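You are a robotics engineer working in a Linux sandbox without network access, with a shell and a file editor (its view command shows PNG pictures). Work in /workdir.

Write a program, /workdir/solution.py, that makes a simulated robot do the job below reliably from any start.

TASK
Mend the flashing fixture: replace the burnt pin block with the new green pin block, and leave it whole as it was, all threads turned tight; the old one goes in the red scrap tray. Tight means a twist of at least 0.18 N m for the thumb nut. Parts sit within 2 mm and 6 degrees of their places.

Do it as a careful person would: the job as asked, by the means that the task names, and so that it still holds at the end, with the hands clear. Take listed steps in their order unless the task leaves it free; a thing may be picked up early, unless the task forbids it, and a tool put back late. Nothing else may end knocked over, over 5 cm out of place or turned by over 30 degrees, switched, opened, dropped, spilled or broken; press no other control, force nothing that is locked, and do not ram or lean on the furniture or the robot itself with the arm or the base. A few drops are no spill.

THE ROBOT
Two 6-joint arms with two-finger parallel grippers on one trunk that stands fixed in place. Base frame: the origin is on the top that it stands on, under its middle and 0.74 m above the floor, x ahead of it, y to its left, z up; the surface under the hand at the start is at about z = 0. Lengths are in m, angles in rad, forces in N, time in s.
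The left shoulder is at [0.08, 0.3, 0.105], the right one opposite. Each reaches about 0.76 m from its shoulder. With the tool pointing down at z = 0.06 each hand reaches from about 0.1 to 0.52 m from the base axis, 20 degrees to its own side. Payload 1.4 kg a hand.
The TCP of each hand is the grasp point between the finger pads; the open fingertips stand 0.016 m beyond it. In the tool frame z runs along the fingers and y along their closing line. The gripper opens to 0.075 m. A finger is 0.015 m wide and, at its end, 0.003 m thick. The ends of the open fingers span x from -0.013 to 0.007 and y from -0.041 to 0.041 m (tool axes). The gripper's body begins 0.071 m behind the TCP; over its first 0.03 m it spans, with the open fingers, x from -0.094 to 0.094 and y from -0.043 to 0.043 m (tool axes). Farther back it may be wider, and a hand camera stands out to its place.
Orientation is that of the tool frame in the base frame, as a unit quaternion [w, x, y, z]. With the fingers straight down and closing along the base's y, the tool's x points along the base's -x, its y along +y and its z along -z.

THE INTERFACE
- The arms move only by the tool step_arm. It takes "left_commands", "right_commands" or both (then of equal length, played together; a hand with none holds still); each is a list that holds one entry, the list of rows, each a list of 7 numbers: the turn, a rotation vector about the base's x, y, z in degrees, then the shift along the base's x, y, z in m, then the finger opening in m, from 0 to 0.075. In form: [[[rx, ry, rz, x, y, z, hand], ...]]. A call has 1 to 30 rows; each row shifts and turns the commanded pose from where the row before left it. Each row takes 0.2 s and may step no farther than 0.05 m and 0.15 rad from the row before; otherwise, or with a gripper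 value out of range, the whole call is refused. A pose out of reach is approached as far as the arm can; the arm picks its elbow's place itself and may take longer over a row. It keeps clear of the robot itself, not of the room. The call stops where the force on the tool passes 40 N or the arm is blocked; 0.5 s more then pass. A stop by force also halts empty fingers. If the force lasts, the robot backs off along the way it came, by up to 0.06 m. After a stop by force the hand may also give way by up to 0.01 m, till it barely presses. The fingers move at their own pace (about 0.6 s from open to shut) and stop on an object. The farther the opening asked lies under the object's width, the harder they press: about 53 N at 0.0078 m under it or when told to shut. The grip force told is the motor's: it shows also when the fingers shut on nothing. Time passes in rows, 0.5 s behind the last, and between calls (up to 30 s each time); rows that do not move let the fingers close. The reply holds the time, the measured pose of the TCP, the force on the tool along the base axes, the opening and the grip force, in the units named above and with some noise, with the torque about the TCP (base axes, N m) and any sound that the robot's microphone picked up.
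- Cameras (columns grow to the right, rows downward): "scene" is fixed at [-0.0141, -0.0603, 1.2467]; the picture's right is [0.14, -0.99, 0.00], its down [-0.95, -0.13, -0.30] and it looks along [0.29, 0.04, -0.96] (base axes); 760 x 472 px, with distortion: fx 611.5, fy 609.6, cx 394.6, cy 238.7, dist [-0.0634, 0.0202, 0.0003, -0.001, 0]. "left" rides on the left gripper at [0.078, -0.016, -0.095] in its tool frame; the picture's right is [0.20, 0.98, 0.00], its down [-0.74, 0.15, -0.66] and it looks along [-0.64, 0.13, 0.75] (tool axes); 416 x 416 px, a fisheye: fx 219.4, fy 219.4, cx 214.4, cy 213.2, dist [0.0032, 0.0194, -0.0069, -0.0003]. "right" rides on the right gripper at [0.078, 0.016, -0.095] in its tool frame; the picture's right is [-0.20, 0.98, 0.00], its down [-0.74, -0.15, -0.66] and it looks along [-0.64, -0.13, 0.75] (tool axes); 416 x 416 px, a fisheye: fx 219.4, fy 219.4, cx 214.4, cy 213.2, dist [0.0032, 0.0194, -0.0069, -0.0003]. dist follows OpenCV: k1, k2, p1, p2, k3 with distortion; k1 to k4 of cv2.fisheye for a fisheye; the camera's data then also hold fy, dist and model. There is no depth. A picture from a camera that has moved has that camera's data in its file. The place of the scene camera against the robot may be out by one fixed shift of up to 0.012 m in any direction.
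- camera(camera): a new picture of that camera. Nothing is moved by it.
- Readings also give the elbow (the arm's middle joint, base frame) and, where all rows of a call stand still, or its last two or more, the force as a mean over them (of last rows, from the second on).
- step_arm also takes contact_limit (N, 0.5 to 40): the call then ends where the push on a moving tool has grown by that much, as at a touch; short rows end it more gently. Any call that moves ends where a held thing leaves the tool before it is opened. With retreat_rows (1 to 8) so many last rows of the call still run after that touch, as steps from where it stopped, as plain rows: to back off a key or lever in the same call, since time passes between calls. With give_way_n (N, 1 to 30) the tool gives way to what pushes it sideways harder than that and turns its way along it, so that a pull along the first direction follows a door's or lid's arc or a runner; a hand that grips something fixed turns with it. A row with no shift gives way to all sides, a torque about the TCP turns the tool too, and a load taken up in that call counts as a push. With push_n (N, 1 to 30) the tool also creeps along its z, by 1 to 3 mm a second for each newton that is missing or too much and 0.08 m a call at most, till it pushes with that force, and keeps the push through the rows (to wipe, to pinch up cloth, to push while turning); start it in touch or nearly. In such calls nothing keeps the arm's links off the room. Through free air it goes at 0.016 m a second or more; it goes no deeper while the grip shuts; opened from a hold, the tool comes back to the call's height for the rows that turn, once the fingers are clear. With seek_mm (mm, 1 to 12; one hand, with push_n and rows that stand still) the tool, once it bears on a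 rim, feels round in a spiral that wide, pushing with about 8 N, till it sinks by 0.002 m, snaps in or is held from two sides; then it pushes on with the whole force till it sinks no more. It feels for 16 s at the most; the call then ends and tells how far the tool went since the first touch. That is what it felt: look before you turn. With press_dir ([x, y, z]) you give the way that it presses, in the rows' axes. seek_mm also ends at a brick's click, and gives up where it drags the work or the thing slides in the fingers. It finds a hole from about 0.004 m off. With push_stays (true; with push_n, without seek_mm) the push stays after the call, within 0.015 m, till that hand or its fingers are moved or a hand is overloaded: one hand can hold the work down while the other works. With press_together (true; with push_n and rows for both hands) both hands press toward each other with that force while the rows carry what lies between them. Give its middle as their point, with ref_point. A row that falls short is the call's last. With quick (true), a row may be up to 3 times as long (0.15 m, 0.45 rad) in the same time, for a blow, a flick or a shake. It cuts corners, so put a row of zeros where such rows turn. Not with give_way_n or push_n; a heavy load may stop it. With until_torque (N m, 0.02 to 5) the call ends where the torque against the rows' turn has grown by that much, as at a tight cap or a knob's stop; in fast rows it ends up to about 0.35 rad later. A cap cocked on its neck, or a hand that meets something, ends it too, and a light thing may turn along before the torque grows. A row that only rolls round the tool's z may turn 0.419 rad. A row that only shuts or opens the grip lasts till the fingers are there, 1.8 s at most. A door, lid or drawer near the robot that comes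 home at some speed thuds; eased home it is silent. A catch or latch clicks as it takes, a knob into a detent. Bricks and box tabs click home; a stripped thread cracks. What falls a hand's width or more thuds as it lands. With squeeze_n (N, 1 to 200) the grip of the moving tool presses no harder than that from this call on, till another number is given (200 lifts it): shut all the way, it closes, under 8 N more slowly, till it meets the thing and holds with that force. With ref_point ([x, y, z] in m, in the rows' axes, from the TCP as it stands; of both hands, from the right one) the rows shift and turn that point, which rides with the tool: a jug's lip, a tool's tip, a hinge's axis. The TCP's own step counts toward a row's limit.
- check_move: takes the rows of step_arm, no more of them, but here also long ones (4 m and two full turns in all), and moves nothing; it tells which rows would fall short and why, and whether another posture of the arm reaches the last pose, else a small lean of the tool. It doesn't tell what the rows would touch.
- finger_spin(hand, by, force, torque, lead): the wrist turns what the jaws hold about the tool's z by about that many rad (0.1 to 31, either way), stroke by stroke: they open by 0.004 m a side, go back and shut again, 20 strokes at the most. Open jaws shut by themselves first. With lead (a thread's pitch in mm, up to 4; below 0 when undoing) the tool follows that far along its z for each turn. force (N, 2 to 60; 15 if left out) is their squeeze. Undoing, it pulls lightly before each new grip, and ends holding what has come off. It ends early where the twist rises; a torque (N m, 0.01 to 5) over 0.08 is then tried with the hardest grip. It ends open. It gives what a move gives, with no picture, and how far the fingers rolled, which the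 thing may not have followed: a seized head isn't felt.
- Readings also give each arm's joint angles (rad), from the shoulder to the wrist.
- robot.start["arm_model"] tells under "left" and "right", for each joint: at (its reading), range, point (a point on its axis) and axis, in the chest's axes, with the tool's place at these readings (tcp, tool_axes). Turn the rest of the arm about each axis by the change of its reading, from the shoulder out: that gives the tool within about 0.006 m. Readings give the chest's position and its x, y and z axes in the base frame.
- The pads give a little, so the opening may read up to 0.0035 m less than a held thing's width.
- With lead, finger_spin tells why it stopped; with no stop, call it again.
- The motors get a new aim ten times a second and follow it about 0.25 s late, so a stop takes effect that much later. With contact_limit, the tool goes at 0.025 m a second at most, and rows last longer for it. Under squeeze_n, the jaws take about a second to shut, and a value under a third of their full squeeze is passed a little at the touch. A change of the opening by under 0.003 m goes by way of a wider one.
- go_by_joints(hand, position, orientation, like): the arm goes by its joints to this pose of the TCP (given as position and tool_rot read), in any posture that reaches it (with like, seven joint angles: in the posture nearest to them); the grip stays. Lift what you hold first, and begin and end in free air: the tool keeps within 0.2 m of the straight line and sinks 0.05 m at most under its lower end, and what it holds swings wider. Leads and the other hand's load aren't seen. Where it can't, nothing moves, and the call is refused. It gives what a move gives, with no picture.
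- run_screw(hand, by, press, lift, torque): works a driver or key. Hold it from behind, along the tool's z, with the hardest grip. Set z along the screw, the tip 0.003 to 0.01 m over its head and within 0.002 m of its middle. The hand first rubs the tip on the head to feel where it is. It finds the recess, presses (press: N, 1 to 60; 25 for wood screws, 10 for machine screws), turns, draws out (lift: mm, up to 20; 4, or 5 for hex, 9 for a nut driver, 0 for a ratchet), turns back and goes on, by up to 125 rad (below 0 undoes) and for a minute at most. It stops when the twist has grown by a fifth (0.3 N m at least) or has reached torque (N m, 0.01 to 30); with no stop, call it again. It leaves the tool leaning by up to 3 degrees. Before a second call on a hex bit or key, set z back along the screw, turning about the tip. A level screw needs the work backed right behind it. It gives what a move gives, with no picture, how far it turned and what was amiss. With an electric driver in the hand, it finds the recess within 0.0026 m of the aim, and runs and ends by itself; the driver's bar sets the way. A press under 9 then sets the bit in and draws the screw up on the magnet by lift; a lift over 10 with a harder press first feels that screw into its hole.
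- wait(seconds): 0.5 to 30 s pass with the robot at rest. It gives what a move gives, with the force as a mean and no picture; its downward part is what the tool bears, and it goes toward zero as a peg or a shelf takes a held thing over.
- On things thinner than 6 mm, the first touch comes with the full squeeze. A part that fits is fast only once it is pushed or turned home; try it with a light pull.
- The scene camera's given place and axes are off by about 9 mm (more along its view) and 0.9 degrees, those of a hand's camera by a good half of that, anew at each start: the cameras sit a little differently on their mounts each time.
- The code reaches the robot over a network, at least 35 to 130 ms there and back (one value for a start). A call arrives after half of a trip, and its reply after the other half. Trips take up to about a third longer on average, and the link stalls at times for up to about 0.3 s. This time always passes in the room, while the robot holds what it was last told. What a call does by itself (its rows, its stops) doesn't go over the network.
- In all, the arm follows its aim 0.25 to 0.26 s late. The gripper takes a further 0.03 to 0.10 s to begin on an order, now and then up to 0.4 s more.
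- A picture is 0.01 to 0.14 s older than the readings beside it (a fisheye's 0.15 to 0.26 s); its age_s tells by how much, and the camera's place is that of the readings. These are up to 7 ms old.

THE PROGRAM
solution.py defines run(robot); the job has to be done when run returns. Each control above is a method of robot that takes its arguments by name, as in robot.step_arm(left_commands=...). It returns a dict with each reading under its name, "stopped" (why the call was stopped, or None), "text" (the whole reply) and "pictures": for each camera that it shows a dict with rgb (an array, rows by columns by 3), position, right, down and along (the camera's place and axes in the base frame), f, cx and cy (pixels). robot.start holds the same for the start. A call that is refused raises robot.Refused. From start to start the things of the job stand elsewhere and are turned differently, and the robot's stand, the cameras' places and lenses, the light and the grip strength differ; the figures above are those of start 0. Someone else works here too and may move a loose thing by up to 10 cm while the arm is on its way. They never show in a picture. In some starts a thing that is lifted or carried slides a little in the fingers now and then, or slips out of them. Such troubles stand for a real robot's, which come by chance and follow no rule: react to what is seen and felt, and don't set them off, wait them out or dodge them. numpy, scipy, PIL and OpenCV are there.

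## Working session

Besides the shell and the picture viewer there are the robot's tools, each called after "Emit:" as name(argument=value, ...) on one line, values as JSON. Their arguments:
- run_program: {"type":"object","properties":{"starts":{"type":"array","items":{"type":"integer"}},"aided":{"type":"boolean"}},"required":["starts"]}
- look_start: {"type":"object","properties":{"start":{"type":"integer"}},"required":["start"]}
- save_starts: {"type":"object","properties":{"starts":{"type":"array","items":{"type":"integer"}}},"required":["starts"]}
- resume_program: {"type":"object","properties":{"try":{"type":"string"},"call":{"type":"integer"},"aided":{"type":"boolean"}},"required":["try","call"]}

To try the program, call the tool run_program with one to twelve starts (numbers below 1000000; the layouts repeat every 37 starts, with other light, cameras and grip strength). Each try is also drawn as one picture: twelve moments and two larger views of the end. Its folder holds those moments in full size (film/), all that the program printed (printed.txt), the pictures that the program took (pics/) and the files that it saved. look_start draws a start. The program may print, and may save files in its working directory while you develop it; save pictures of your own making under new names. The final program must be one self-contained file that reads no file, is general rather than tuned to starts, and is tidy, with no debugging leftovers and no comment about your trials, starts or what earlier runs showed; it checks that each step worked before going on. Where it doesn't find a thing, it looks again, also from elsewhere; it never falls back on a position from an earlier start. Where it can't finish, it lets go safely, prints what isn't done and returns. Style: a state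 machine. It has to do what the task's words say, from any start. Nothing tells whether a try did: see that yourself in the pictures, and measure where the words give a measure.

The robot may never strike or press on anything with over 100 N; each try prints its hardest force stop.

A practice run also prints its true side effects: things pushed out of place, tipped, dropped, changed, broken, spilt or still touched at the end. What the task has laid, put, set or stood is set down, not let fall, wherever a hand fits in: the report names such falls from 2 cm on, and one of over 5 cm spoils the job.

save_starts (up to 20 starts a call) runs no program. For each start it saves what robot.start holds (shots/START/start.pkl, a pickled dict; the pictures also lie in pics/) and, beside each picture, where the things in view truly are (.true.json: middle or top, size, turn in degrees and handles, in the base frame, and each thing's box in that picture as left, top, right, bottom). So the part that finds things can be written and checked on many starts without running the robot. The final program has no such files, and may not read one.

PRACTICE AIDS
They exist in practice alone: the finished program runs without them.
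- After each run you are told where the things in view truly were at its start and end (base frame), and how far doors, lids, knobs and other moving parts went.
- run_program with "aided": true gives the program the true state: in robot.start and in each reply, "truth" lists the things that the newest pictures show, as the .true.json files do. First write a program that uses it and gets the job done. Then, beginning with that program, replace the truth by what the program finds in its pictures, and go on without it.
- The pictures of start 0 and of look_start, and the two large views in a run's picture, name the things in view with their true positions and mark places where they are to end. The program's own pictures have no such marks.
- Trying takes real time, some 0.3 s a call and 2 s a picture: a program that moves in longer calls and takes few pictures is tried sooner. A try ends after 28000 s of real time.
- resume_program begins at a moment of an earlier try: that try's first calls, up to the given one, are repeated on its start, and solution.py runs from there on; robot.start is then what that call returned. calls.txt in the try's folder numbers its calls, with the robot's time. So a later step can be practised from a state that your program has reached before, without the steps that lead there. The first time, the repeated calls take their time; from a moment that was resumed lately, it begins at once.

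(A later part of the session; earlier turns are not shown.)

```bash
cd /workdir; cat dev/src/e_*.py dev/src/f_*.py
```

```text
# ---------------------------------------------------------------- the bench

class Thing:
    """Something on the bench, and its frame as last seen."""

    def __init__(self, name, shape, period):
        self.name, self.shape = name, shape
        self.period = period * DEG  # the turn after which it looks the same; 0 if it is round
        self.frame, self.seated = None, False
        self.points = shape_points(shape)
        self.size = np.ptp(self.points, axis=0)
        self.top = self.points[:, 2].max()


class Part(Thing):
    """A piece of the fixture.

    seat is its foot in the fixture's frame, entry the foot's height where it first meets the fixture.
    The fingertips go to grip, where it measures width, with the tool turned by one of turns and
    leaning by one of leans. ledge is a level just under the grip that the fingertips can feel for.
    """

    def __init__(self, name, shape, period, seat, entry, grip, width, turns, leans=(0,), ledge=None,
                 spare=0.02, squeeze=40):
        super().__init__(name, shape, period)
        self.seat, self.entry, self.width, self.ledge, self.squeeze = pose(seat), entry, width, ledge, squeeze
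        self.grips = [tool_at(grip + UP * FINGER_NEAR * abs(lean) * DEG, turn * DEG, lean * DEG)
                      @ pose(-UP * FINGER_REACH) for turn in turns for lean in leans]
        self.opening = width + spare
        self.spot = None  # a place on the mat that is kept free for it
        self.tight = True  # only a nut can be loose


class Nut(Part):
    """A thumb nut. Its seat is where the thread begins; screwed home, its foot is at HOME."""

    HOME, PITCH = 0.059, 0.001

    def __init__(self, name, y):
        super().__init__(name, NUT, 0, (0, y, 0.065), STUD_TOP, (0, 0, 0.006), 0.0256, range(0, 360, 30))
        self.threaded = True


class Bench:
    """What lies where. The fixture as the scene camera sees it anchors all frames."""

    LABEL = np.array([[x, y, 0.015] for x in (-0.0175, -0.0165) for y in np.linspace(-0.0155, -0.0095, 7)])
    TRAY_FLOOR = 0.004
    LEVELS = (0, 0.018, 0.033, 0.04, 0.059)  # the mat and the tops of base, block, plate and bridge
    LEVEL, TILTED = spread(6, 6, 1.5, 1, 1, 6), spread(4, 4, 3, 4, 4, 6)  # how a thing on the mat or fixture may lie

    def __init__(self):
        block = dict(seat=(0, 0, 0.018), entry=0.022, grip=(0, 0, 0.0085), width=0.042,
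                     turns=(0, 90, 180, 270), leans=(0, -10, 10, -20, 20))
        self.old = Part("burnt pin block", OLD_BLOCK, 90, **block)
        self.new = Part("green pin block", NEW_BLOCK, 90, **block)
        self.plate = Part("nest plate", PLATE, 180, (0, 0, 0.034), STUD_TOP, (0, 0, 0.0008), 0.05,
                          (90, 270), (0, -6, 6), ledge=0.0)
        self.board = Part("reference board", BOARD, 360, (0, 0, 0.037), 0.04, (-0.003, 0, 0.0037), 0.023,
                          (90, 270), (0, -4, 4), ledge=0.003, spare=0.008, squeeze=20)
        self.bridge = Part("red bridge", BRIDGE, 180, (0, 0, 0.04), STUD_TOP, (0, 0, 0.008), 0.022,
                           (90, 270), (0, -8, 8))
        self.nuts = [Nut("left thumb nut", STUD_Y), Nut("right thumb nut", -STUD_Y)]
        self.base, self.tray = Thing("base", BASE, 180), Thing("scrap tray", TRAY, 90)
        self.stack = [self.plate, self.board, self.bridge, *self.nuts]  # over the pin block, from the bottom up
        self.scrapped = self.label_read = False
        self.bare = np.zeros(BENCH_CELLS.shape[:2], bool)

    def seat_of(self, part):
        return self.base.frame @ part.seat

    def goals(self, part):
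        """The frames that the part may end in."""
        frame = raised(self.tray.frame, self.TRAY_FLOOR) if part is self.old else self.seat_of(part)
        turns = range(0, 360, 30) if part is self.old or part in self.nuts else [0]
        return [frame @ flat_pose(0, 0, 0, turn * DEG) for turn in turns]

    def due(self):
        """The parts that still need work, in order: down to the burnt block, then up again."""
        if self.old.seated:
            return [part for part in self.stack[::-1] if part.seated] + [self.old]
        return [self.old] * (not self.scrapped) + [part for part in (self.new, *self.stack)
                                                   if not (part.seated and part.tight)]

    def things(self, *but):
        """All that is known to lie about, as (shape, frame)."""
        return [(thing.shape, thing.frame) for thing in (self.base, self.old, self.new, self.tray, *self.stack)
                if thing.frame is not None and thing not in but]

    def landmarks(self):
        return [self.base] + [part for part in (self.plate, self.bridge) if part.seated]

    def on_fixture(self, frame):
        return (np.abs(apply(inv(self.base.frame), frame[:3, 3])[:2]) < BASE[0].hi[:2]).all()

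    # Finding things in pictures

    def find_fixture(self, picture):
        """Place the assembled fixture; tells whether it was found."""
        places = {part: flat_pose(*part.seat[:2, 3], Nut.HOME if part in self.nuts else part.seat[2, 3])
                  for part in (self.old, *self.stack)}
        parts = [(BASE, np.eye(4))] + [(part.shape, places[part]) for part in (self.plate, self.bridge, *self.nuts)]
        found = [search(picture, flat_pose(*middle[:2]), parts, 0.024, np.arange(-9, 10, 3) * DEG, grain=0.003)
                 for middle in blobs(picture, "red", 0.055, 8e-4, 6e-3)]
        score, frame = max(found, key=lambda x: x[0], default=(0, None))
        if score < 0.45:
            return False
        fit = Fit(picture, lambda step: inv(picture.camera) @ moved(frame, step),
                  spread(5, 5, 0.01, 0.01, 0.01, 3), parts, reaches=(3, 2, 2))
        self.base.frame = levelled(moved(frame, fit.step), 0)
        for part, place in places.items():
            part.frame, part.seated = self.base.frame @ place, True
        return True

    def fit(self, picture, thing, frame, prior):
        """How well the picture shows the thing near this frame, from 0 to 1, and its frame there."""
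        parts, others = [(thing.shape, np.eye(4))], self.things(thing) + picture.carried

        def guess():
            yaws = np.arange(-9, 10, 3) * DEG if thing.period else [0]
            return gap(search(picture, frame, parts, 0.012, yaws, others)[1], frame)

        fit = best_fit(picture, lambda step: inv(picture.camera) @ moved(frame, step), prior, parts,
                       [(shape, inv(frame) @ at) for shape, at in others], guess)
        return fit.quality * (fit.count >= 20), moved(frame, fit.step)

    def discover(self, picture, thing, level=0.0):
        """Where the thing seems to lie, on the mat or on this level of the fixture; or None."""
        parts, others = [(thing.shape, np.eye(4))], self.things(thing) + picture.carried
        mark = thing.shape[0]
        area = np.prod(np.ptp(mark.samples[0], axis=0)[:2])
        grain = 0.002 if area < 0.0015 else 0.003
        yaws = np.arange(-thing.period / 2, thing.period / 2 + 1e-6, 3.2 * grain / norm(thing.size[:2]))
        last = 0.0 if thing.frame is None else yaw_of(thing.frame)
        frames = [flat_pose(*middle[:2], level, last)
                  for middle in blobs(picture, mark.hue, level + 0.7 * thing.top, 0.2 * area, 3 * area, others)]
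        found = [search(picture, frame, parts, 0.012 + 0.12 * thing.size.max(), yaws, others, grain)
                 for frame in frames
                 if (self.on_fixture(frame) if level else frame[0, 3] < self.base.frame[0, 3] + 0.17)]
        score, frame = max(found, key=lambda x: x[0], default=(0, None))
        return frame if score > 0.35 else None

    def locate(self, picture, thing):
        """Update where a loose thing lies: about where it was, or else anywhere; tells whether it shows."""
        def best_of(frames):
            return max((self.fit(picture, thing, frame, self.TILTED if frame[2, 3] > 0.01 else self.LEVEL)
                        for frame in frames if frame is not None), key=lambda x: x[0], default=(0, None))

        quality, frame = best_of(self.resting(thing))
        if quality < 0.75:
            levels = self.LEVELS if isinstance(thing, Part) else [0]
            better, elsewhere = best_of(self.discover(picture, thing, level) for level in levels)
            if better > max(quality + 0.1, 0.6):
                quality, frame = better, elsewhere
                self.label_read &= thing is not self.new
        if quality < 0.6:
            return False
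        thing.frame = frame if frame[2, 3] > 0.01 else levelled(frame, self.floor(thing, frame))
        if thing is self.new and not self.label_read and norm(picture.camera[:3, 3] - frame[:3, 3]) < 0.22:
            self.read_label(picture)
        if isinstance(thing, Part):
            self.note_seat(thing)
        return True

    def floor(self, thing, frame):
        """The height of the tray's floor if the thing lies over it, else that of the mat."""
        if thing is self.tray or self.tray.frame is None:
            return 0.0
        return self.TRAY_FLOOR * (np.abs(apply(inv(self.tray.frame), frame[:3, 3])[:2]) < 0.04).all()

    def resting(self, thing):
        """Frames in which the thing may have come to rest from where it last was."""
        frame = thing.frame
        if frame is None:
            return []
        if thing is self.tray or not self.on_fixture(frame):
            return [levelled(frame, self.floor(thing, frame))]
        seat = levelled(frame, thing.seat[2, 3])
        return [seat, frame] if norm(gap(seat, self.seat_of(thing))[:2]) < 0.006 else [frame]

    def note_seat(self, part):
        """Tell from a part's frame whether it sits in its place."""
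        off = gap(part.frame, self.seat_of(part))
        turn = abs(off[5]) if part.period else 0
        part.seated = norm(off[:2]) < 0.0018 and abs(off[2]) < 0.002 and max(norm(off[3:5]), turn) < 4.5 * DEG
        if part.seated:
            part.frame = self.seat_of(part)
        if part is self.old:
            self.scrapped = part.frame[2, 3] == self.TRAY_FLOOR

    def read_label(self, picture):
        """Turn the green block's frame so that its label lies where the seated block's belongs."""
        frames = [self.new.frame @ flat_pose(0, 0, 0, k * np.pi / 2) for k in range(4)]
        pixels = picture.where(np.array([apply(turned, self.LABEL) for turned in frames]))
        colours = sample(picture.image, pixels).mean(1)
        whiteness = np.where(picture.sees(pixels).all(1), colours[:, 0] / (colours[:, 1] + 0.05), np.nan)
        shown = np.sort(whiteness[~np.isnan(whiteness)])
        if len(shown) >= 3 and shown[-1] > shown[-2] + 0.12:
            self.new.frame, self.label_read = frames[np.nanargmax(whiteness)], True

    # Room on the mat

    def note_mat(self, picture):
        seen, bare = bare_cells(picture, self.things())
        self.bare[seen] = bare[seen]

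    def note_strays(self, picture):
        """Mark where something has come to lie on the mat."""
        self.bare &= ~coloured_cells(picture, self.things() + picture.carried)

    def room(self, part):
        """For each cell, how far it lies from all that is in the part's way."""
        taken = self.things(part) + [(other.shape, other.spot) for other in self.stack
                                     if other.spot is not None and other is not part]
        free = cv2.morphologyEx(self.bare.astype(np.uint8), cv2.MORPH_CLOSE, np.ones((2, 2)))
        for shape, frame in taken:
            corners = (apply(frame, shape_points(shape)) - BENCH_CELLS[0, 0])[:, 1::-1] / CELL
            cv2.fillConvexPoly(free, cv2.convexHull(np.round(corners).astype(np.int32)), 0)
        free[BENCH_CELLS[..., 0] < 0.1] = 0
        return cv2.distanceTransform(free, cv2.DIST_L2, 5) * CELL

    @staticmethod
    def room_at(room, part, places, yaw):
        """The least room round the part at each of these places."""
        points = places[:, None] + apply(flat_pose(0, 0, 0, yaw), part.points[::3])
        return sample(room, (points - BENCH_CELLS[0, 0])[..., 1::-1] / CELL).min(1)

    def is_free(self, part, spot):
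        return self.room_at(self.room(part), part, spot[None, :3, 3], yaw_of(spot))[0] > 0.01

    def free_spots(self, part):
        """Frames on bare mat with room for the part and the fingers, the handiest first."""
        middle, room, places = self.base.frame[:3, 3], self.room(part), BENCH_CELLS[::7, ::7].reshape(-1, 3)
        places = places[norm(places - middle) < 0.27]
        spots = []
        for turn in np.arange(-180, 180, 30) * DEG:
            yaw = yaw_of(self.base.frame) + turn
            margin = self.room_at(room, part, places, yaw)
            cost = (norm(places - middle) + 8 * np.maximum(0.026 - margin, 0) + 0.015 * abs(turn)
                    + 0.5 * np.maximum(places[:, 0] - middle[0], 0))
            spots += [(cost[k], *places[k, :2], yaw) for k in np.flatnonzero(margin > 0.014)]
        return [flat_pose(x, y, 0, yaw) for _, x, y, yaw in sorted(spots)]

    def overreach(self, points):
        """How far the points go behind the mat, where the card leans, or towards the camera's pole."""
        behind = points[:, 0] - self.base.frame[0, 3] - 0.13 - 0.7 * points[:, 2]
        return max(0.0, behind.max(), 0.075 - norm(points[:, :2] - POLE).min())


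# ---------------------------------------------------------------- planning

Hold = namedtuple("Hold", "effort arm grip")  # grip is the tool's frame in the part's


class Planner:
    """Chooses arms, grips, parking spots and routes."""

    def __init__(self, bench, arms):
        self.bench, self.arms = bench, arms

    def effort(self, arm, grip, part, frame):
        """How awkward it is to hold the part like this at that frame; infinite if it cannot be done."""
        bench, tool = self.bench, frame @ grip
        seated = bench.on_fixture(frame)
        across = -arm.side * tool[1, 3]  # towards the other arm
        if across > 0.11:
            return np.inf
        lift = part.entry + 0.003 - frame[2, 3] if seated else 0.01
        slack = arm.slack(raised(tool, lift))
        if slack < -2 * DEG or arm.slack(tool) < DEG:
            return np.inf
        points = apply(tool, hand_points(part.opening))
        room = 0.012 if seated else min(clearance(points, bench.things(part)), 0.012)
        if room < 0.002:
            return np.inf
        return (np.exp(1 - slack / (4 * DEG)) + tilt_of(tool[:3, :3] @ DOWN) / (15 * DEG) + 0.012 / room - 1
                + 100 * bench.overreach(points) + 20 * max(across - 0.07, 0))

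    def holds(self, part, frames):
        """Each arm and grip with its least effort over these frames."""
        return [Hold(min(self.effort(arm, grip, part, frame) for frame in frames), arm, grip)
                for arm in self.arms for grip in part.grips]

    @staticmethod
    def easiest(holds, count=1):
        return sorted((hold for hold in holds if hold.effort < np.inf), key=lambda hold: hold.effort)[:count]

    def choose_hold(self, part, to_goal):
        """How to take the part: with a grip that also serves at its goal if there is one."""
        here = self.holds(part, [part.frame])
        there = self.holds(part, self.bench.goals(part)) if to_goal else here
        through = [a._replace(effort=a.effort + b.effort) for a, b in zip(here, there)]
        relayed = [a._replace(effort=a.effort + 3 + min(b.effort for b in there)) for a in here]
        found = self.easiest(through + relayed)
        if not found:
            raise Trouble(f"no hand can take the {part.name} to where it has to go")
        return found[0]

    def choose_goal(self, arm, grip, part):
        """The goal frame for the part in this grip, or None if it had better be taken afresh."""
        goals = self.bench.goals(part)
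        efforts = [self.effort(arm, grip, part, goal) for goal in goals]
        if min(efforts) < 4 or min(efforts) < 4 + min(hold.effort for hold in self.holds(part, goals)):
            return goals[np.argmin(efforts)]
        return None

    def choose_spot(self, arm, grip, part):
        """A free spot where this grip can put the part down, and from which it can be taken on."""
        onward = self.easiest(self.holds(part, self.bench.goals(part)), 6)
        kept = [part.spot] if part.spot is not None and self.bench.is_free(part, part.spot) else []
        best = (np.inf, None)
        for spot in (kept + self.bench.free_spots(part))[:1500]:
            effort = self.effort(arm, grip, part, spot)
            if effort < best[0]:
                effort += min((hold.effort - onward[0].effort + self.effort(hold.arm, hold.grip, part, spot)
                               for hold in onward), default=np.inf)
                best = min(best, (effort, spot), key=lambda x: x[0])
            if best[0] < 1.5:
                break
        if best[1] is None:
            raise Trouble(f"there is no room to put the {part.name} down")
        return best[1]

    def spinner(self, nut):
        """The arm that best reaches the nut through a whole stroke."""
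        place = (self.bench.seat_of(nut) @ nut.grips[0])[:3, 3]
        return max(self.arms, key=lambda arm: arm.slack(tool_at(place, arm.chain.bearing(place))))

    def route(self, arm, goal):
        """Tool frames from where the arm is to the goal: up, across as low as is clear, and down."""
        start, others = arm.tool(), self.bench.things()
        points = hand_points(max(arm.opening, float(arm.read("opening"))))
        if arm.load:
            points = np.vstack([points, apply(arm.hold, arm.load.points)])
        for height in np.arange(max(start[2, 3], goal[2, 3]), 0.2, 0.008):
            over = [raised(frame, height - frame[2, 3]) for frame in (start, goal)]
            across = arm.path(*over)
            swept = np.vstack([apply(frame, points) for frame in across])
            if swept[:, 2].min() > 0.033 and clearance(swept[swept[:, 2] < 0.1], others) > 0.014:
                return arm.path(start, over[0])[1:] + across[1:] + arm.path(over[1], goal)[1:]
        raise Trouble(f"the {arm.hand} arm has no clear way")
```

```bash
cd /workdir; cat dev/src/g_*.py
```

```text
# ---------------------------------------------------------------- the job

class Job:
    """The state machine. Each state does one step, checks it and returns the next state."""

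    # Places to look from: x and y from the fixture, the height and the turn. y and turn are the left arm's.
    VIEWS = [(-0.06, 0.11, 0.125, -30), (0.02, 0.05, 0.125, 0), (0.0, 0.03, 0.12, -80)]
    MORE_VIEWS = [(0.04, 0.18, 0.14, 0), (-0.1, 0.2, 0.14, -30), (-0.1, 0.02, 0.14, -90), (0.03, 0.26, 0.14, 60)]
    PATIENCE = 10  # troubles with one part before giving up
    REPEATS = 30  # of one state with one part before giving up
    SWING = 100 * DEG  # of the wrist, to either side
    TIGHT = 0.35  # N m as read, the wrist's friction included

    def __init__(self, robot):
        self.link, self.bench = Link(robot), Bench()
        self.arms = [Arm(self.link, "left"), Arm(self.link, "right")]
        self.planner = Planner(self.bench, self.arms)
        self.arm = self.arms[0]  # the one at work; the other waits at home
        self.part = self.grip = None
        self.troubles, self.visits = Counter(), Counter()

    def run(self):
        state = self.begin
        while state:
            state = self.advance(state)

    def advance(self, state):
        self.visits[state.__name__, self.part] += 1
        try:
            following = state()
        except Trouble as trouble:
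            print(f"{state.__name__}, {self.part.name if self.part else 'bench'}: {trouble}")
            self.troubles[self.part] += 1
            following = self.recover
        stuck = self.troubles[self.part] >= self.PATIENCE or max(self.visits.values()) >= self.REPEATS
        return self.give_up if stuck and following else following

    # What the states share

    def use(self, arm):
        if arm is not self.arm:
            self.travel(self.arm.home)
            self.arm = arm

    def travel(self, goal):
        self.arm.move(*self.planner.route(self.arm, goal))

    def rise(self, height):
        """Go straight up, gently."""
        tool = self.arm.tool()
        self.arm.move(*self.arm.path(tool, raised(tool, height))[1:], pace=0.008)

    def view(self, arm, x, y, z, turn):
        self.use(arm)
        self.travel(self.bench.base.frame @ tool_at((x, y * arm.side, z), turn * arm.side * DEG))

    def look(self):
        """A picture from the working hand; it also tells where the hand and its load truly are."""
        arm, marks = self.arm, self.bench.landmarks()
        picture = arm.look()
        if arm.load and not arm.find_hold(picture):
            print(f"the {arm.load.name} does not show clearly in the fingers")
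        picture.carried = arm.carried()
        picture.oriented = arm.take_bearings(picture, [(mark.shape, mark.frame) for mark in marks],
                                             self.bench.things(*marks) + picture.carried).good
        picture.carried = arm.carried()
        return picture

    def sight(self, part):
        """Look at a part that the hand is near; tells whether both are placed."""
        picture = self.look()
        if part.seated:
            return picture.oriented
        if not self.bench.locate(picture, part):
            return False
        if not self.bench.on_fixture(part.frame):
            self.arm.take_bearings(picture, [(part.shape, part.frame)], self.bench.things(part))
        return True

    def line_up(self, goal):
        """Bring the tool onto the frame that goal() gives, by looking and correcting."""
        for _ in range(4):
            self.arm.settle(goal())
            oriented = self.look().oriented
            error = gap(goal(), self.arm.tool())
            if oriented and norm(error[:2]) < 0.0009 and abs(error[2]) < 0.0015 and abs(error[5]) < 0.6 * DEG:
                return
        if not oriented:
            raise Trouble("the fixture does not show")

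    def hunt(self, thing):
        """Look for a thing from all round, first with the hand at work."""
        arms = [self.arm] if self.arm.load else sorted(self.arms, key=lambda arm: arm is not self.arm)
        for views in (self.VIEWS, self.MORE_VIEWS):
            for arm in arms:
                for view in views:
                    self.view(arm, *view)
                    if self.bench.locate(self.look(), thing) and (thing is not self.bench.new or self.bench.label_read):
                        return
        raise Trouble(f"the {thing.name} was not found")

    def nut_height(self, nut):
        """Look how high the nut sits on its stud; where it does not show, the height reckoned from its turns."""
        picture = self.look()
        quality, frame = self.bench.fit(picture, nut, nut.frame, spread(0.3, 0.3, 3, 0.5, 0.5, 0.1))
        return frame[2, 3] if quality > 0.6 and picture.oriented else nut.frame[2, 3]

    def on_nut(self, nut, turn):
        """The tool frame for gripping the nut with the wrist turned by so much."""
        place = nut.frame[:3, 3] + nut.grips[0][:3, 3]
        return tool_at(place, self.arm.chain.bearing(place) + turn)

    def wind_up(self, nut, turn):
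        """Bring the open fingers round the nut with the wrist turned by so much."""
        arm, tool = self.arm, self.on_nut(nut, turn)
        arm.opening = nut.opening
        if norm(gap(tool, arm.tool())[:3]) > 0.01:
            self.travel(raised(tool, 0.025))
            self.look()
            arm.move(*arm.path(arm.tool(), tool)[1:], pace=0.008)
            if not self.look().oriented:
                raise Trouble("the fixture does not show")
        else:
            arm.roll(tool_at(tool[:3, 3], arm.chain.heading(arm.tool())), tool)
        arm.settle(arm.path(arm.tool(), tool)[-1], 0.002)

    def stroke(self, nut, sense, squeeze):
        """Turn the nut by one swing of the wrist, down the thread if sense is 1 and up if it is -1."""
        arm, start = self.arm, self.on_nut(nut, sense * self.SWING)
        self.wind_up(nut, sense * self.SWING)
        nut.frame = raised(nut.frame, -sense * self.SWING / np.pi * nut.PITCH)
        arm.opening = 0.0
        arm.roll(start, self.on_nut(nut, -sense * self.SWING), squeeze_n=squeeze)
        if abs(arm.read("opening") - nut.width) > 0.004:
            raise Trouble("the fingers have lost it")

    def set_down(self, frame):
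        """Lower the load onto this frame, which lies just below, and let go."""
        arm, part = self.arm, self.arm.load
        tool = frame @ inv(arm.hold)
        if not arm.lower(raised(tool, -0.01), tool[2, 3] + 0.004):
            raise Trouble("it met nothing to rest on")
        if arm.tool()[2, 3] > tool[2, 3] + 0.006:
            raise Trouble("it met something on the way down")
        part.frame = levelled(arm.tool() @ arm.hold, frame[2, 3])
        arm.open(part.opening)
        self.rise(0.04)

    # States

    def begin(self):
        """Find the fixture in the scene camera's picture or, failing that, from the hands."""
        bench, picture = self.bench, Picture(self.link.shot("scene"))
        others = [(arm, y) for y in (0.15, 0.05) for arm in self.arms]
        while not bench.find_fixture(picture):
            if not others:
                raise Trouble("the fixture was not found")
            arm, y = others.pop(0)
            self.use(arm)
            self.travel(tool_at((0.3, y * arm.side, 0.14), 0))
            picture = arm.look()
        for thing in (bench.tray, bench.new):
            thing.frame = bench.discover(picture, thing)
        return self.survey

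    def survey(self):
        """Look round with both hands for the tray, the green block and room for the parts."""
        bench = self.bench
        for arm in self.arms:
            mounted = False
            for view in self.VIEWS:
                self.view(arm, *view)
                mounted = mounted or arm.find_mount()
                picture = self.look()
                if picture.oriented:
                    for thing in (bench.tray, bench.new):
                        if thing.frame is None or norm(thing.frame[:2, 3] - picture.camera[:2, 3]) < 0.15:
                            bench.locate(picture, thing)
                    bench.note_mat(picture)
            if not mounted:
                raise Trouble(f"the {arm.hand} fingers do not show clearly")
        return self.allot

    def allot(self):
        """Keep the handiest room on the mat for the parts that are hardest to place."""
        for thing in (self.bench.tray, self.bench.new):
            if thing.frame is None:
                self.hunt(thing)
        for part in (self.bench.plate, self.bench.bridge, self.bench.board):
            hold = self.planner.choose_hold(part, False)
            part.spot = self.planner.choose_spot(hold.arm, hold.grip, part)
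        return self.choose

    def choose(self):
        """Pick the next part to work on, and the arm for it."""
        bench, due = self.bench, self.bench.due()
        if not due:
            return self.inspect
        part = self.part = due[0]
        if part in bench.nuts and part.seated and (bench.scrapped or part.threaded):
            self.use(self.planner.spinner(part))
            return self.screw if bench.scrapped else self.unscrew
        _, arm, self.grip = self.planner.choose_hold(part, bench.scrapped or part is bench.old)
        self.use(arm)
        return self.pick

    def unscrew(self):
        """Turn the nut till it has climbed to the end of its thread."""
        nut, arm = self.part, self.arm
        nut.tight = False
        while nut.frame[2, 3] < nut.seat[2, 3] + 0.0003:
            self.stroke(nut, -1, nut.squeeze)
        nut.frame, nut.threaded = self.bench.seat_of(nut), False
        self.wind_up(nut, 0.6 * self.SWING)
        self.line_up(lambda: arm.reachable(self.on_nut(nut, 0.6 * self.SWING)))
        self.grip = inv(nut.frame) @ self.on_nut(nut, 0.6 * self.SWING)
        return self.grasp

    def pick(self):
        """Bring the open fingers down round the part."""
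        arm, part = self.arm, self.part
        planned, arm.opening = part.frame, part.opening
        self.travel(raised(planned @ self.grip, 0.045))
        if not self.sight(part):
            return self.find
        if part is self.bench.new and not self.bench.label_read:
            return self.find
        change = gap(part.frame, planned)
        if norm(change[:3]) > 0.015 or abs(change[5]) > 10 * DEG:
            return self.choose
        feel = part.ledge is not None and (part is self.bench.board or not part.seated)
        for height in (part.top - self.grip[2, 3] + FINGER_REACH + 0.006, 0.002 if feel else 0.0):
            arm.move(*arm.path(arm.tool(), raised(part.frame @ self.grip, height))[1:], pace=0.008)
            if not self.sight(part):
                raise Trouble("it does not show under the hand")
            arm.settle(raised(part.frame @ self.grip, height))
        if feel:
            tool = part.frame @ self.grip
            arm.lower(raised(tool, -0.005), tool[2, 3] + 0.002)
            arm.move(raised(arm.tool(), 0.001))
        return self.grasp

    def grasp(self):
        """Shut the fingers and lift the part clear; a nut that stays needs more turns."""
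        arm, part, bench = self.arm, self.part, self.bench
        step = gap(inv(arm.tool()) @ part.frame, inv(self.grip)) * [1, 0, 1, 0, 1, 0]
        arm.take(part, moved(inv(self.grip), step))
        start, tool = part.frame, arm.tool()
        height = part.entry + 0.004 - start[2, 3] if bench.on_fixture(start) else 0.012
        if not arm.draw(raised(tool, height)):
            arm.move(tool, pace=0.008)
            arm.open(part.opening)
            if part in bench.nuts and part.seated:
                part.threaded, part.frame = True, raised(start, -0.001)
            raise Trouble("it does not come away")
        part.frame, part.seated = None, False
        self.look()
        return self.deliver

    def deliver(self):
        """Decide where the load goes."""
        arm, part = self.arm, self.part
        if not self.bench.scrapped and part is not self.bench.old:
            return self.park
        if self.planner.choose_goal(arm, inv(arm.hold), part) is None:
            return self.park
        return self.discard if part is self.bench.old else self.seat

    def park(self):
        """Put the load down on bare mat."""
        arm, part, bench = self.arm, self.part, self.bench
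        part.spot = self.planner.choose_spot(arm, inv(arm.hold), part)
        self.travel(raised(part.spot, 0.035) @ inv(arm.hold))
        bench.note_strays(self.look())
        if not bench.is_free(part, part.spot):
            raise Trouble("the spot is taken")
        arm.move(*arm.path(arm.tool(), raised(part.spot, 0.008) @ inv(arm.hold))[1:], pace=0.008)
        self.set_down(part.spot)
        part.spot = None
        return self.check

    def discard(self):
        """Put the burnt block down in the tray."""
        arm, bench = self.arm, self.bench
        for height in (0.06, 0.035):
            goal = self.planner.choose_goal(arm, inv(arm.hold), bench.old)
            if goal is None:
                return self.park
            self.travel(raised(goal, height) @ inv(arm.hold))
            if not bench.locate(self.look(), bench.tray):
                self.hunt(bench.tray)
                return self.deliver
        goal = flat_pose(*bench.tray.frame[:2, 3], bench.TRAY_FLOOR, yaw_of(goal))
        if norm(gap(goal, arm.tool() @ arm.hold)[:2]) > 0.012:
            raise Trouble("the tray has moved")
        arm.move(*arm.path(arm.tool(), raised(goal, 0.008) @ inv(arm.hold))[1:], pace=0.008)
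        self.set_down(goal)
        return self.check

    def seat(self):
        """Put the load in its place in the fixture, and see that it is all the way down."""
        arm, part, bench = self.arm, self.part, self.bench
        goal = self.planner.choose_goal(arm, inv(arm.hold), part)
        if goal is None:
            return self.park
        over = raised(goal, part.entry + 0.004 - goal[2, 3])
        self.travel(raised(over, 0.012) @ inv(arm.hold))
        self.look()
        self.line_up(lambda: over @ inv(arm.hold))
        for width in (0, 3, 5):
            tool = goal @ inv(arm.hold)
            if width:
                arm.seek(width)
                tool = arm.sink_to(tool[2, 3])
            arm.lower(raised(tool, -0.008), tool[2, 3] + 0.002)
            self.look()
            left = (arm.tool() @ arm.hold)[2, 3] - goal[2, 3]
            if left < 0.002:
                break
        else:
            raise Trouble(f"it stays {left:.4f} m above its place")
        arm.open(part.opening)
        part.frame = self.bench.seat_of(part)
        self.rise(0.03)
        return self.check

    def check(self):
        """See how the part that has left the fingers lies."""
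        self.part.seated = False
        return self.choose if self.sight(self.part) else self.find

    def screw(self):
        """Run the nut down with a light grip, which slips before it could do harm."""
        nut = self.part
        nut.threaded = True
        while nut.frame[2, 3] > nut.HOME + 0.0003:
            self.stroke(nut, 1, 12)
        return self.tighten

    def tighten(self):
        """Turn the nut in small steps till it takes the torque, and see that it is down."""
        nut, arm = self.part, self.arm
        for _ in range(4):
            self.wind_up(nut, self.SWING)
            nut.frame = levelled(nut.frame, max(self.nut_height(nut) - 0.0005, nut.HOME))
            if nut.frame[2, 3] > nut.HOME + 0.002:
                return self.screw
            arm.shut(nut)
            turn, step = self.SWING, 6 * DEG
            while turn > -self.SWING:
                turn -= step
                arm.move(arm.reachable(self.on_nut(nut, turn)))
                torque = arm.read("ft_torque")[2]
                if torque > self.TIGHT:
                    arm.open(nut.opening)
                    nut.frame, nut.tight = levelled(nut.frame, nut.HOME), True
                    self.rise(0.02)
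                    return self.choose
                step = (5 if torque > 0.13 else 16) * DEG
        raise Trouble("it does not come tight")

    def find(self):
        """Look for a part that is not where it was."""
        self.hunt(self.part)
        return self.choose

    def inspect(self):
        """Look over the finished work."""
        bench = self.bench
        self.part = bench.old
        self.hunt(bench.tray)
        if not bench.locate(self.look(), bench.old):
            self.hunt(bench.old)
        return self.choose if bench.due() else self.finish

    def recover(self):
        """Get clear of the work, and go on from how things stand."""
        arm, part = self.arm, self.part
        if not arm.load:
            arm.open(max(arm.opening, 0.035))
        if arm.tool()[2, 3] < 0.11:
            self.rise(0.025)
        if part is None:
            return self.begin if self.bench.base.frame is None else self.survey
        if arm.load:
            return self.deliver
        return self.choose if part.seated else self.check

    def give_up(self):
        """Put down what is held, draw back and tell what is left to do."""
        arm, bench = self.arm, self.bench
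        with suppress(Trouble):
            if arm.load:
                self.park()
        with suppress(Trouble):
            if arm.load:
                arm.lower(arm.sink_to(FINGER_REACH), arm.tool()[2, 3])
        with suppress(Trouble):
            arm.open(max(arm.opening, 0.035))
            self.travel(arm.home)
        left = [f"the {part.name} is not {'in the tray' if part is bench.old else 'in its place'}"
                for part in (bench.old, bench.new, *bench.stack)
                if not (bench.scrapped if part is bench.old else part.seated)]
        left += [f"the {nut.name} is not tight" for nut in bench.nuts if not nut.tight]
        print("Not done:", "; ".join(left) or "the last check")

    def finish(self):
        """Take the hand clear of the work."""
        self.travel(self.arm.home)
        print("Done: the green pin block is fitted, both nuts are tight and the burnt block is in the tray.")


def run(robot):
    Job(robot).run()
```

```bash
cd /workdir; cat dev/devrun.py dev/harness.py dev/lib.py dev/ed.py; cat dev/cfg.json; cat solution.py; ls; ls dev; ls tries 2>/dev/null | tail -30
```

```text
"""Development runner: traces the states, logs all calls, dumps the state at each transition."""
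import sys,os,pickle,time,json,traceback
sys.path.insert(0,'/workdir/dev')
import numpy as np
import lib
from lib import *
from harness import Logged
CFG=json.load(open('/workdir/dev/cfg.json')) if os.path.exists('/workdir/dev/cfg.json') else {}
def tstr(r,name):
    if 'nut' in name: name='thumb nut'
    t=r.truth(name) or []
    return ' '.join(f"{(np.array(x['centre'])*1000).round(1).tolist()} y{x['yaw']} t{x['tilt']}" for x in t)
def hooks(r,N):
    V=CFG.get('verbose')
    r.looks=[]
    tb=Arm.take_bearings
    def take(self,p,parts,others=(),least=.55):
        cam=p.camera; f=tb(self,p,parts,others,least)
        r.looks.append(dict(n=N(),hand=self.hand,before=cam,camera=p.camera,mount=self.mount,opening=float(self.read('opening')),parts=parts,others=others,quality=f.quality,count=f.count,step=f.step,pixels=getattr(f,'pixels',None),met=getattr(f,'met',None),hold=self.hold if self.load else None,load=self.load and self.load.name,tool=self.tool(),doubt=self.tool_doubt()))
        return f
    Arm.take_bearings=take
    lo=Arm.lower
    def lower(self,tool,expected):
        x=lo(self,tool,expected); print(f'    [{N()}] lower {x} z-expected {(self.tool()[2,3]-expected)*1000:.1f} xy {gap(self.tool(),tool)[:2]*1000}'); return x
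    Arm.lower=lower
    nh=Job.nut_height
    def nut_height(self,nut):
        h=nh(self,nut); r.nh.append(f'{h*1000:.1f}/{nut.frame[2,3]*1000:.1f}'); return h
    Job.nut_height=nut_height; r.nh=[]
    ns=Bench.note_seat
    def note_seat(self,part):
        off=gap(part.frame,self.seat_of(part)); ns(self,part)
        if norm(off[:3])<.02: print(f'    [{N()}] seat off {off[:3]*1000} {off[3:]/DEG} {part.seated}')
    Bench.note_seat=note_seat
def go(robot):
    r=Logged(robot); n0=0; hooks(r,lambda:n0+len(r.log)-1)
    os.makedirs('st',exist_ok=True)
    try:
        if CFG.get('resume'):
            job,name,n0=r.load(CFG['resume']); name=CFG.get('state') or name; state=getattr(job,name)
            if CFG.get('exec'): exec(CFG['exec'])
        else:
            job=Job(r); state=job.begin
        while state:
            n=n0+len(r.log)-1; t=time.time(); name=state.__name__
            r.dump((job,name,n),f'st/{n:04d}_{name}.pkl')
            state=job.advance(state)
            p=job.part
            if name not in('choose','deliver'):
                print(f"[{n}] {name} {job.arm.hand[0]} {p.name if p else ''} {job.link.reply.get('time_s',0):.0f}s/{time.time()-t:.0f}s",tstr(r,p.name) if p else '',flush=True)
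            if r.nh: print('    nut',*r.nh); r.nh.clear()
            if CFG.get('exp') and name=='allot': __import__(CFG['exp']).go(job,r); break
            if CFG.get('stop') and eval(CFG['stop']): break
    finally:
        r.save(); pickle.dump(r.looks,open('looks.pkl','wb'))
"""Development wrapper: logs every call, and can replay a log."""
import pickle,os
def load_log(run):
    import glob,numpy as np
    from PIL import Image
    log=pickle.load(open(run+'/log.pkl','rb')); cams=[(k['camera'],r) for n,k,r in log if n=='camera']
    fs=sorted(glob.glob(run+'/pics/*.png'),key=lambda f:int(os.path.basename(f).split('_')[0])); fs=fs[len(fs)-len(cams):]
    for f,(c,r) in zip(fs,cams):
        assert f.endswith(c+'.png'),(f,c)
        if r['pictures'][c]['rgb'] is None: r['pictures'][c]['rgb']=np.asarray(Image.open(f).convert('RGB'))
    return log
class Logged:
    def __init__(s,robot):
        s.robot=robot; s.start=robot.start; s.Refused=robot.Refused; s.log=[('start',{},robot.start)]
    def __getattr__(s,name):
        if name.startswith('__'): raise AttributeError(name)
        def f(**k):
            r=getattr(s.robot,name)(**k); q=r
            if name=='camera':
                q=dict(r,pictures={c:dict(p,rgb=None) for c,p in r['pictures'].items()})
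            s.log.append((name,k,q)); return r
        return f
    def save(s): pickle.dump(s.log,open('log.pkl','wb'))
    def truth(s,name):
        for e in s.log[::-1]:
            t=e[-1].get('truth')
            if t:
                t=[x for x in (t['things'] if isinstance(t,dict) else t) if x['name']==name and 'centre' in x]
                if t: return t
    def dump(s,obj,name):
        class P(pickle.Pickler):
            def persistent_id(_,o): return 'robot' if o is s else None
        with open(name,'wb') as f: P(f).dump(obj)
    def load(s,name):
        class U(pickle.Unpickler):
            def persistent_load(_,p): return s
        return U(open(name,'rb')).load()
class Replay:
    """Plays a log back, whatever is asked."""
    class Refused(Exception): pass
    def __init__(s,path): s.log=load_log(os.path.dirname(path)); s.start=s.log[0][2]; s.i=0
    def __getattr__(s,name):
        if name.startswith('__'): raise AttributeError(name)
        def f(**k):
            s.i+=1; assert s.log[s.i][0]==name,(s.i,name,s.log[s.i][0]); return s.log[s.i][2]
        return f
import glob,pickle,sys,time,json
from PIL import Image
SRC=''.join(open(f).read() for f in sorted(glob.glob('/workdir/dev/src/*.py')))
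open('/tmp/built.py','w').write(SRC)
exec(compile(SRC,'/tmp/built.py','exec'))
np.set_printoptions(precision=2,suppress=True,linewidth=200)
def draw(pic,fits,S=2):
    im=cv2.resize(pic.rgb,None,fx=S,fy=S,interpolation=cv2.INTER_CUBIC)
    for f in fits:
        if hasattr(f,'pixels'):
            for p,g in zip(f.pixels,f.met): cv2.circle(im,tuple(np.round((p+.5)*S-.5).astype(int).tolist()),1,(0,255,0) if g else (255,0,255),-1)
    return im
def truths(i):
    d={}
    for c in('scene','left','right'):
        for x in json.load(open(f'/workdir/shots/{i}/pics/000_{c}.true.json'))['things']:
            if 'centre' in x: d[x['name']]=x
    return d
def topview(pic,frame,half,z,res=.0001):
    """base +x up, base +y left"""
    t=np.arange(half,-half,-res); g=np.stack(np.meshgrid(t,t,[z],indexing='ij'),-1)[:,:,0]
    px=pic.where(apply(frame,g)).astype(np.float32)
    im=cv2.remap(pic.rgb,px[...,0],px[...,1],cv2.INTER_CUBIC)
    return im
def grid(im,half,step=.005):
    im=im.copy(); n=len(im)
    for v in np.arange(-20,21)*step:
        k=int(round((half-v)/(2*half)*n))
        if 0<=k<n: im[k,::6]=im[::6,k]=(255,0,0) if abs(v)<1e-9 else (0,255,255)
    return im
def sheet(ims,cols,out='/workdir/v/a.png'):
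    h=max(i.shape[0] for i in ims); w=max(i.shape[1] for i in ims); W=np.zeros((h*((len(ims)+cols-1)//cols),w*cols,3),np.uint8)
    for k,i in enumerate(ims): W[h*(k//cols):h*(k//cols)+i.shape[0],w*(k%cols):w*(k%cols)+i.shape[1]]=i
    Image.fromarray(W).save(out)
def sub(f,a,b):
    f='/workdir/dev/src/'+[x for x in __import__('os').listdir('/workdir/dev/src') if x.startswith(f)][0]
    s=open(f).read(); assert s.count(a)==1,(f,s.count(a),a); open(f,'w').write(s.replace(a,b))
def cut(f,a,z,b):
    """replace from a up to (not including) z"""
    f='/workdir/dev/src/'+[x for x in __import__('os').listdir('/workdir/dev/src') if x.startswith(f)][0]
    s=open(f).read(); assert s.count(a)==1,(f,s.count(a),a); i=s.index(a); j=s.index(z,i+1) if z else len(s); open(f,'w').write(s[:i]+b+s[j:])
{"stop":"sum(job.troubles.values())>=5 or max(job.visits.values())>=7"}
import sys; sys.path.insert(0,'/workdir/dev')
import devrun
def run(robot):
    devrun.go(robot)
crop.py
dev
mont.py
pics
pp.sh
runs
shots
solution.py
start0
v
__pycache__
cfg.json
core.py
devrun.py
ed.py
ex1.py
ex2.py
ex3.py
fing.pkl
harness.py
kin.pkl
lg.py
lib.py
lv.py
m1.py
m2.py
m3.py
old
p12.pkl
pv.py
r1.py
r2.py
r3.py
rob.py
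src
src_bak1
t1.py
t2.py
t3.py
t4.py
t5.py
t6.py
t7.py
t8.py
vis.py
```

```bash
cd /workdir; cat dev/t7.py dev/t8.py dev/t6.py dev/lg.py dev/pv.py dev/lv.py
```

```text
"""seat checks offline"""
from lib import *
import lib,re
from harness import load_log
from t6 import tr
cases=[]
for run in sorted(glob.glob('../runs/017*')):
    log=load_log(run); looks={L['n']:L for L in pickle.load(open(run+'/looks.pkl','rb'))}
    F=np.array(tr(log[0][2],'nest plate')[0]['centre'])*[1,1,0]
    Ls=[l for l in open(run+'/printed.txt') if l.startswith('[')]
    for a,b in zip(Ls,Ls[1:]):
        w=b.split()
        name=' '.join(w[3:6]) if w[1]!='x' and ('nut' in b[:45] or 'block' in b[:45]) else ' '.join(w[3:5])
        if w[1]=='check' and ' seat ' in a or w[1]=='pick' and 'board' in name:
            n0=int(w[0][1:-1]); ns=[n for n in looks if n>n0][:1 if w[1]=='check' else 3]
            for n in sorted(set(ns)):
                L=looks[n]; _,k,rep=log[n]; t=tr(rep,name)
                if t: cases.append((run[-7:],n,name,w[1],rep['pictures'][k['camera']],L,t,F))
pickle.dump(cases,open('/tmp/cases.pkl','wb')); print(len(cases))
from lib import *
import lib,collections
cases=pickle.load(open('/tmp/cases.pkl','rb')); b=Bench(); P={p.name:p for p in(b.new,*b.stack)}
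FLAT=spread(2,2,0.2,0.3,0.3,4)
THIN=[Cylinder("white", 0.0175, 0.0027, 0.0028)]+BOARD[1:]
def test(want,shape,prior,show=False):
    E=[]
    for run,n,name,st,shot,L,t,F in cases:
        if want not in name: continue
        part=P[name]; p=Picture(shot); p.mask_hand(L['mount'],L['opening']); p.camera=L['camera']; b.base.frame=B=L['parts'][0][1]
        t=min(t,key=lambda x:norm(np.array(x['centre'])-F-part.seat[:3,3])); c=np.array(t['centre'])-F
        if norm(c[:2]-part.seat[:2,3])>.01: continue
        old=part.shape; part.shape=shape or old
        b.things=lambda *x:[(s,f) for s,f in list(L['parts'])+list(L['others']) if not(len(s)==len(old) and s[0].hue==old[0].hue and norm(f[:2,3]-b.seat_of(part)[:2,3])<.02)]
        q,f=b.fit(p,part,b.seat_of(part),prior); part.shape=old; g=gap(inv(B)@f,part.seat)
        e=np.r_[(g[:2]+part.seat[:2,3]-c[:2])*1000,g[2]*1000,wrap(g[5]/DEG-90-t['yaw'],360)*(part.period>0),q]; E.append(e)
        if show and t['tilt']>1: print('   perched',run,n,c[:2]*1000,t['tilt'],'got',g[:3]*1000,g[3:]/DEG,round(q,2))
    E=np.array(E); print(want,len(E),'mean',E.mean(0),'sd',E.std(0),'max',np.abs(E).max(0)[:4],'minq',E[:,4].min().round(2))
for w in('green','plate','bridge','nut'):
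    for pr in(Bench.TILTED,FLAT): test(w,None,pr)
test('board',None,FLAT); test('board',THIN,FLAT,1); test('board',THIN,Bench.TILTED,1)
"""believed against true place of the load: t6.py RUN name starts"""
from lib import *
H={'reference board':.004,'nest plate':.003,'red bridge':.01,'green pin block':.009,'burnt pin block':.009,'left thumb nut':.007,'right thumb nut':.007}
def tr(rep,name):
    t=rep.get('truth'); t=t['things'] if isinstance(t,dict) else t or []
    return [x for x in t if x['name']==('thumb nut' if 'nut' in name else name) and 'centre' in x]
if __name__=='__main__':
  for run in sorted(glob.glob(f'../runs/{sys.argv[1]}*')):
    if sys.argv[3:] and run.split('start')[1] not in sys.argv[3:]: continue
    log=pickle.load(open(run+'/log.pkl','rb')); looks=pickle.load(open(run+'/looks.pkl','rb'))
    F=np.array(tr(log[0][2],'nest plate')[0]['centre'])*[1,1,0]; base=looks[0]['parts'][0][1]
    o=[]
    for l in looks:
        if l['load'] and sys.argv[2] in l['load']:
            t=tr(log[l['n']][2],l['load'])
            if not t: continue
            b=inv(base)@l['tool']@l['hold']; c=apply(b,[0,0,H[l['load']]]); t=min(t,key=lambda x:norm(np.array(x['centre'])-F-c))
            e=(c-(np.array(t['centre'])-F))*1000
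            if norm(c[:2])<.07 and l['n']>250: o.append(f"{l['n']}{l['hand'][0]} z{c[2]*1000:.0f} ({e[0]:.1f} {e[1]:.1f} {e[2]:.1f} {wrap(yaw_of(b)/DEG-90-t['yaw'],90):.1f})")
    print(run[-7:],*o)
import pickle,sys,glob,numpy as np
np.set_printoptions(precision=1,suppress=True,linewidth=220)
run=sorted(glob.glob(f'/workdir/runs/{sys.argv[1]}*'))[0]; log=pickle.load(open(run+'/log.pkl','rb')); a,b=int(sys.argv[2]),int(sys.argv[3]); off=int(sys.argv[4]) if len(sys.argv)>4 else 0
for i in range(a-off,min(b+1-off,len(log))):
    n,k,r=log[i]
    if n=='camera': print(i+off,'camera',k['camera']); continue
    h=k.get('hand') or ('left' if 'left_commands' in k else 'right'); rows=np.array(k.get(h+'_commands',[[[0]*7]])[0])
    o={x:v for x,v in k.items() if 'commands' not in x and x!='hand'}
    print(i+off,n[:4],h[0],len(rows),rows[:,3:6].sum(0)*1000,rows[:,:3].sum(0),round(rows[-1,6],3),o or '','->',f"{r['time_s']:.1f}",np.array(r[h+'_position'])*1000,'F',np.array(r[h+'_wrist_force']),'op',r[h+'_opening'],r['stopped'] or '',r.get('fingers rolled',''),r.get('sound',''))
"""pv.py run off cols scale l,t,r,b calls..."""
import pickle,sys,glob,numpy as np,cv2
from PIL import Image
run=sorted(glob.glob(f'/workdir/runs/{sys.argv[1]}*'))[0]; sys.path.insert(0,'/workdir/dev'); log=__import__('harness').load_log(run); off=int(sys.argv[2]); cols=int(sys.argv[3]); S=float(sys.argv[4]); l,t,r,b=map(int,sys.argv[5].split(','))
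ims=[]; want=[]
for a in sys.argv[6:]:
    if '-' in a: x,y=map(int,a.split('-')); want+=[i for i in range(x,min(y+1,len(log)+off)) if log[i-off][0]=='camera']
    else: want.append(int(a))
for i in want:
    n,k,rep=log[i-off]; im=np.asarray(rep['pictures'][k['camera']]['rgb'])[t:b,l:r]; im=cv2.resize(im,None,fx=S,fy=S,interpolation=cv2.INTER_CUBIC); cv2.putText(im,str(i),(3,14),0,.5,(255,255,0),1); ims.append(im)
h=max(i.shape[0] for i in ims); w=max(i.shape[1] for i in ims); W=np.zeros((h*((len(ims)+cols-1)//cols),w*cols,3),np.uint8)
for k,i in enumerate(ims): W[h*(k//cols):h*(k//cols)+i.shape[0],w*(k%cols):w*(k%cols)+i.shape[1]]=i
Image.fromarray(W).save('/workdir/v/a.png')
"""lv.py RUN cols scale l,t,r,b calls... : bearings as fitted in the run"""
from lib import *
from harness import load_log
run=sorted(glob.glob(f'/workdir/runs/{sys.argv[1]}*'))[0]; log=load_log(run); looks=pickle.load(open(run+'/looks.pkl','rb'))
cols=int(sys.argv[2]); S=float(sys.argv[3]); l,t,r,b=[int(int(x)*S) for x in sys.argv[4].split(',')]; want=[]
for a in sys.argv[5:]:
    x=list(map(int,a.split('-'))); want+=range(x[0],x[-1]+1)
ims=[]
for L in looks:
    if L['n'] in want:
        n,k,rep=log[L['n']]; p=Picture(rep['pictures'][k['camera']]); f=type('F',(),dict(pixels=L['pixels'],met=L['met'])) if L['pixels'] is not None else None
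        im=draw(p,[f],S)[t:b,l:r].copy(); cv2.putText(im,str(L['n']),(3,14),0,.5,(255,255,0),1); ims.append(im); s=np.sqrt(np.diag(L['doubt']))
        print(L['n'],L['hand'][0],f"q{L['quality']:.2f}/{L['count']}",'step',L['step'][:3]*1000,L['step'][3:]/DEG,'sig',s[:3]*1000,'z',round(L['tool'][2,3]*1000,1))
sheet(ims,cols)
```

View /workdir/start0/pics/000_scene.png

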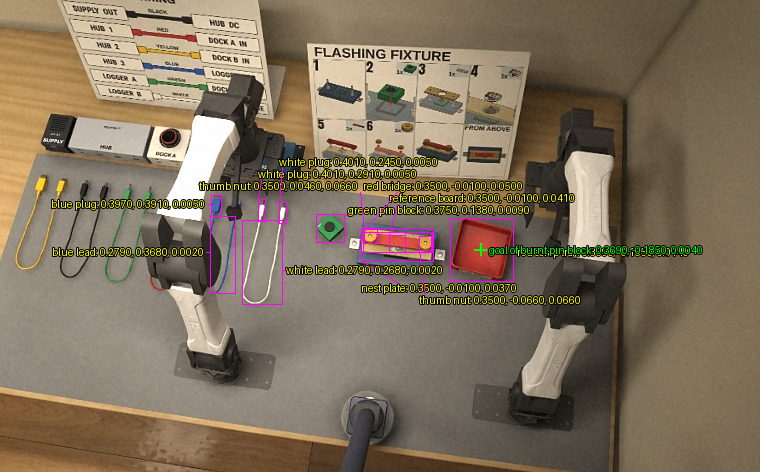

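```bash
cd /workdir; ls runs | tail -15; cp -r dev/src dev/src_bak2; ls runs/017*start12; grep -v '^    ' runs/017*start12/printed.txt | cut -c1-150 | tail -45
```

```text
016_start1
016_start12
016_start4
017_start0
017_start1
017_start10
017_start11
017_start12
017_start2
017_start3
017_start5
017_start6
017_start7
017_start8
017_start9
calls.txt
film
film.png
log.pkl
looks.pkl
pics
printed.txt
solution.py
st
[77] check r right thumb nut 154s/4s [350.0, 46.0, 66.0] y-90.0 t0 [246.0, -117.0, 7.0] y82.0 t0
[80] unscrew l left thumb nut 260s/186s [350.0, 46.0, 72.0] y39.0 t0 [246.0, -117.0, 7.0] y82.0 t0
[115] grasp l left thumb nut 264s/9s [353.0, 44.0, 81.0] y39.0 t1 [246.0, -117.0, 7.0] y82.0 t0
[118] park l left thumb nut 279s/33s [216.0, 105.0, 7.0] y39.0 t0 [246.0, -117.0, 7.0] y82.0 t0
[125] check l left thumb nut 279s/2s [216.0, 105.0, 7.0] y39.0 t0 [246.0, -117.0, 7.0] y82.0 t0
[126] pick l red bridge 295s/25s [350.0, -10.0, 50.0] y-90.0 t0
[139] grasp l red bridge 300s/13s [351.0, -11.0, 82.0] y-90.0 t0
[142] park l red bridge 314s/31s [327.0, 134.0, 10.0] y0.0 t0
[149] check l red bridge 314s/2s [327.0, 134.0, 10.0] y0.0 t0
[150] pick l reference board 330s/24s [350.0, -10.0, 41.0] y-90.0 t0
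[164] grasp l reference board 334s/7s [351.0, -11.0, 45.0] y-90.0 t1
[167] park l reference board 346s/21s [176.0, -5.0, 4.0] y-90.0 t0
[174] check l reference board 346s/2s [176.0, -5.0, 4.0] y-90.0 t0
[175] pick l nest plate 359s/22s [350.0, -10.0, 37.0] y-90.0 t0
[188] grasp l nest plate 365s/10s [352.0, -13.0, 78.0] y-90.0 t1
[191] park l nest plate 376s/20s [245.0, -7.0, 3.0] y-91.0 t0
[198] check l nest plate 376s/2s [245.0, -7.0, 3.0] y-91.0 t0
[200] pick r burnt pin block 400s/26s [350.0, -10.0, 27.0] y-90.0 t0
[214] grasp r burnt pin block 404s/8s [353.0, -7.0, 35.0] y-90.0 t1
[217] discard r burnt pin block 420s/29s [337.0, -193.0, 13.0] y-83.0 t0
[226] check r burnt pin block 420s/2s [337.0, -193.0, 13.0] y-83.0 t0
[228] pick l green pin block 430s/8s [448.0, 176.0, 9.0] y-19.0 t0
[230] pick l green pin block 448s/28s [448.0, 176.0, 9.0] y-19.0 t0
[244] grasp l green pin block 451s/8s [450.0, 176.0, 18.0] y-19.0 t0
[247] seat l green pin block 468s/34s [350.0, -10.0, 27.0] y-90.0 t0
[259] check l green pin block 468s/2s [350.0, -10.0, 27.0] y-90.0 t0
[260] pick l nest plate 485s/28s [245.0, -7.0, 3.0] y-91.0 t0
[274] grasp l nest plate 489s/10s [245.0, -7.0, 11.0] y-91.0 t0
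[277] seat l nest plate 517s/60s [350.0, -10.0, 37.0] y-90.0 t0
[302] check l nest plate 517s/2s [350.0, -10.0, 37.0] y-90.0 t0
[303] pick l reference board 535s/28s [178.0, -6.0, 10.0] y-91.0 t29
grasp, reference board: the fingers shut to 0.0072 m
[319] grasp l reference board 540s/7s [185.0, -4.0, 16.0] y-87.0 t113
[321] recover l reference board 543s/5s [185.0, -2.0, 4.0] y-83.0 t180
[323] check l reference board 543s/4s [185.0, -2.0, 4.0] y-83.0 t180
[324] find l reference board 565s/43s [185.0, -2.0, 4.0] y-83.0 t180
[330] pick l reference board 574s/16s [185.0, -2.0, 4.0] y-83.0 t180
[332] find r reference board 609s/58s [185.0, -2.0, 4.0] y-83.0 t180
[342] pick l reference board 619s/14s [185.0, -2.0, 4.0] y-83.0 t180
[344] find l reference board 641s/47s [185.0, -2.0, 4.0] y-83.0 t180
[350] pick l reference board 649s/12s [185.0, -2.0, 4.0] y-83.0 t180
[352] find r reference board 682s/56s [185.0, -2.0, 4.0] y-83.0 t180
[362] pick l reference board 692s/11s [185.0, -2.0, 4.0] y-83.0 t180
[364] find r reference board 723s/49s [185.0, -2.0, 4.0] y-83.0 t180
[374] pick l reference board 733s/11s [185.0, -2.0, 4.0] y-83.0 t180
```

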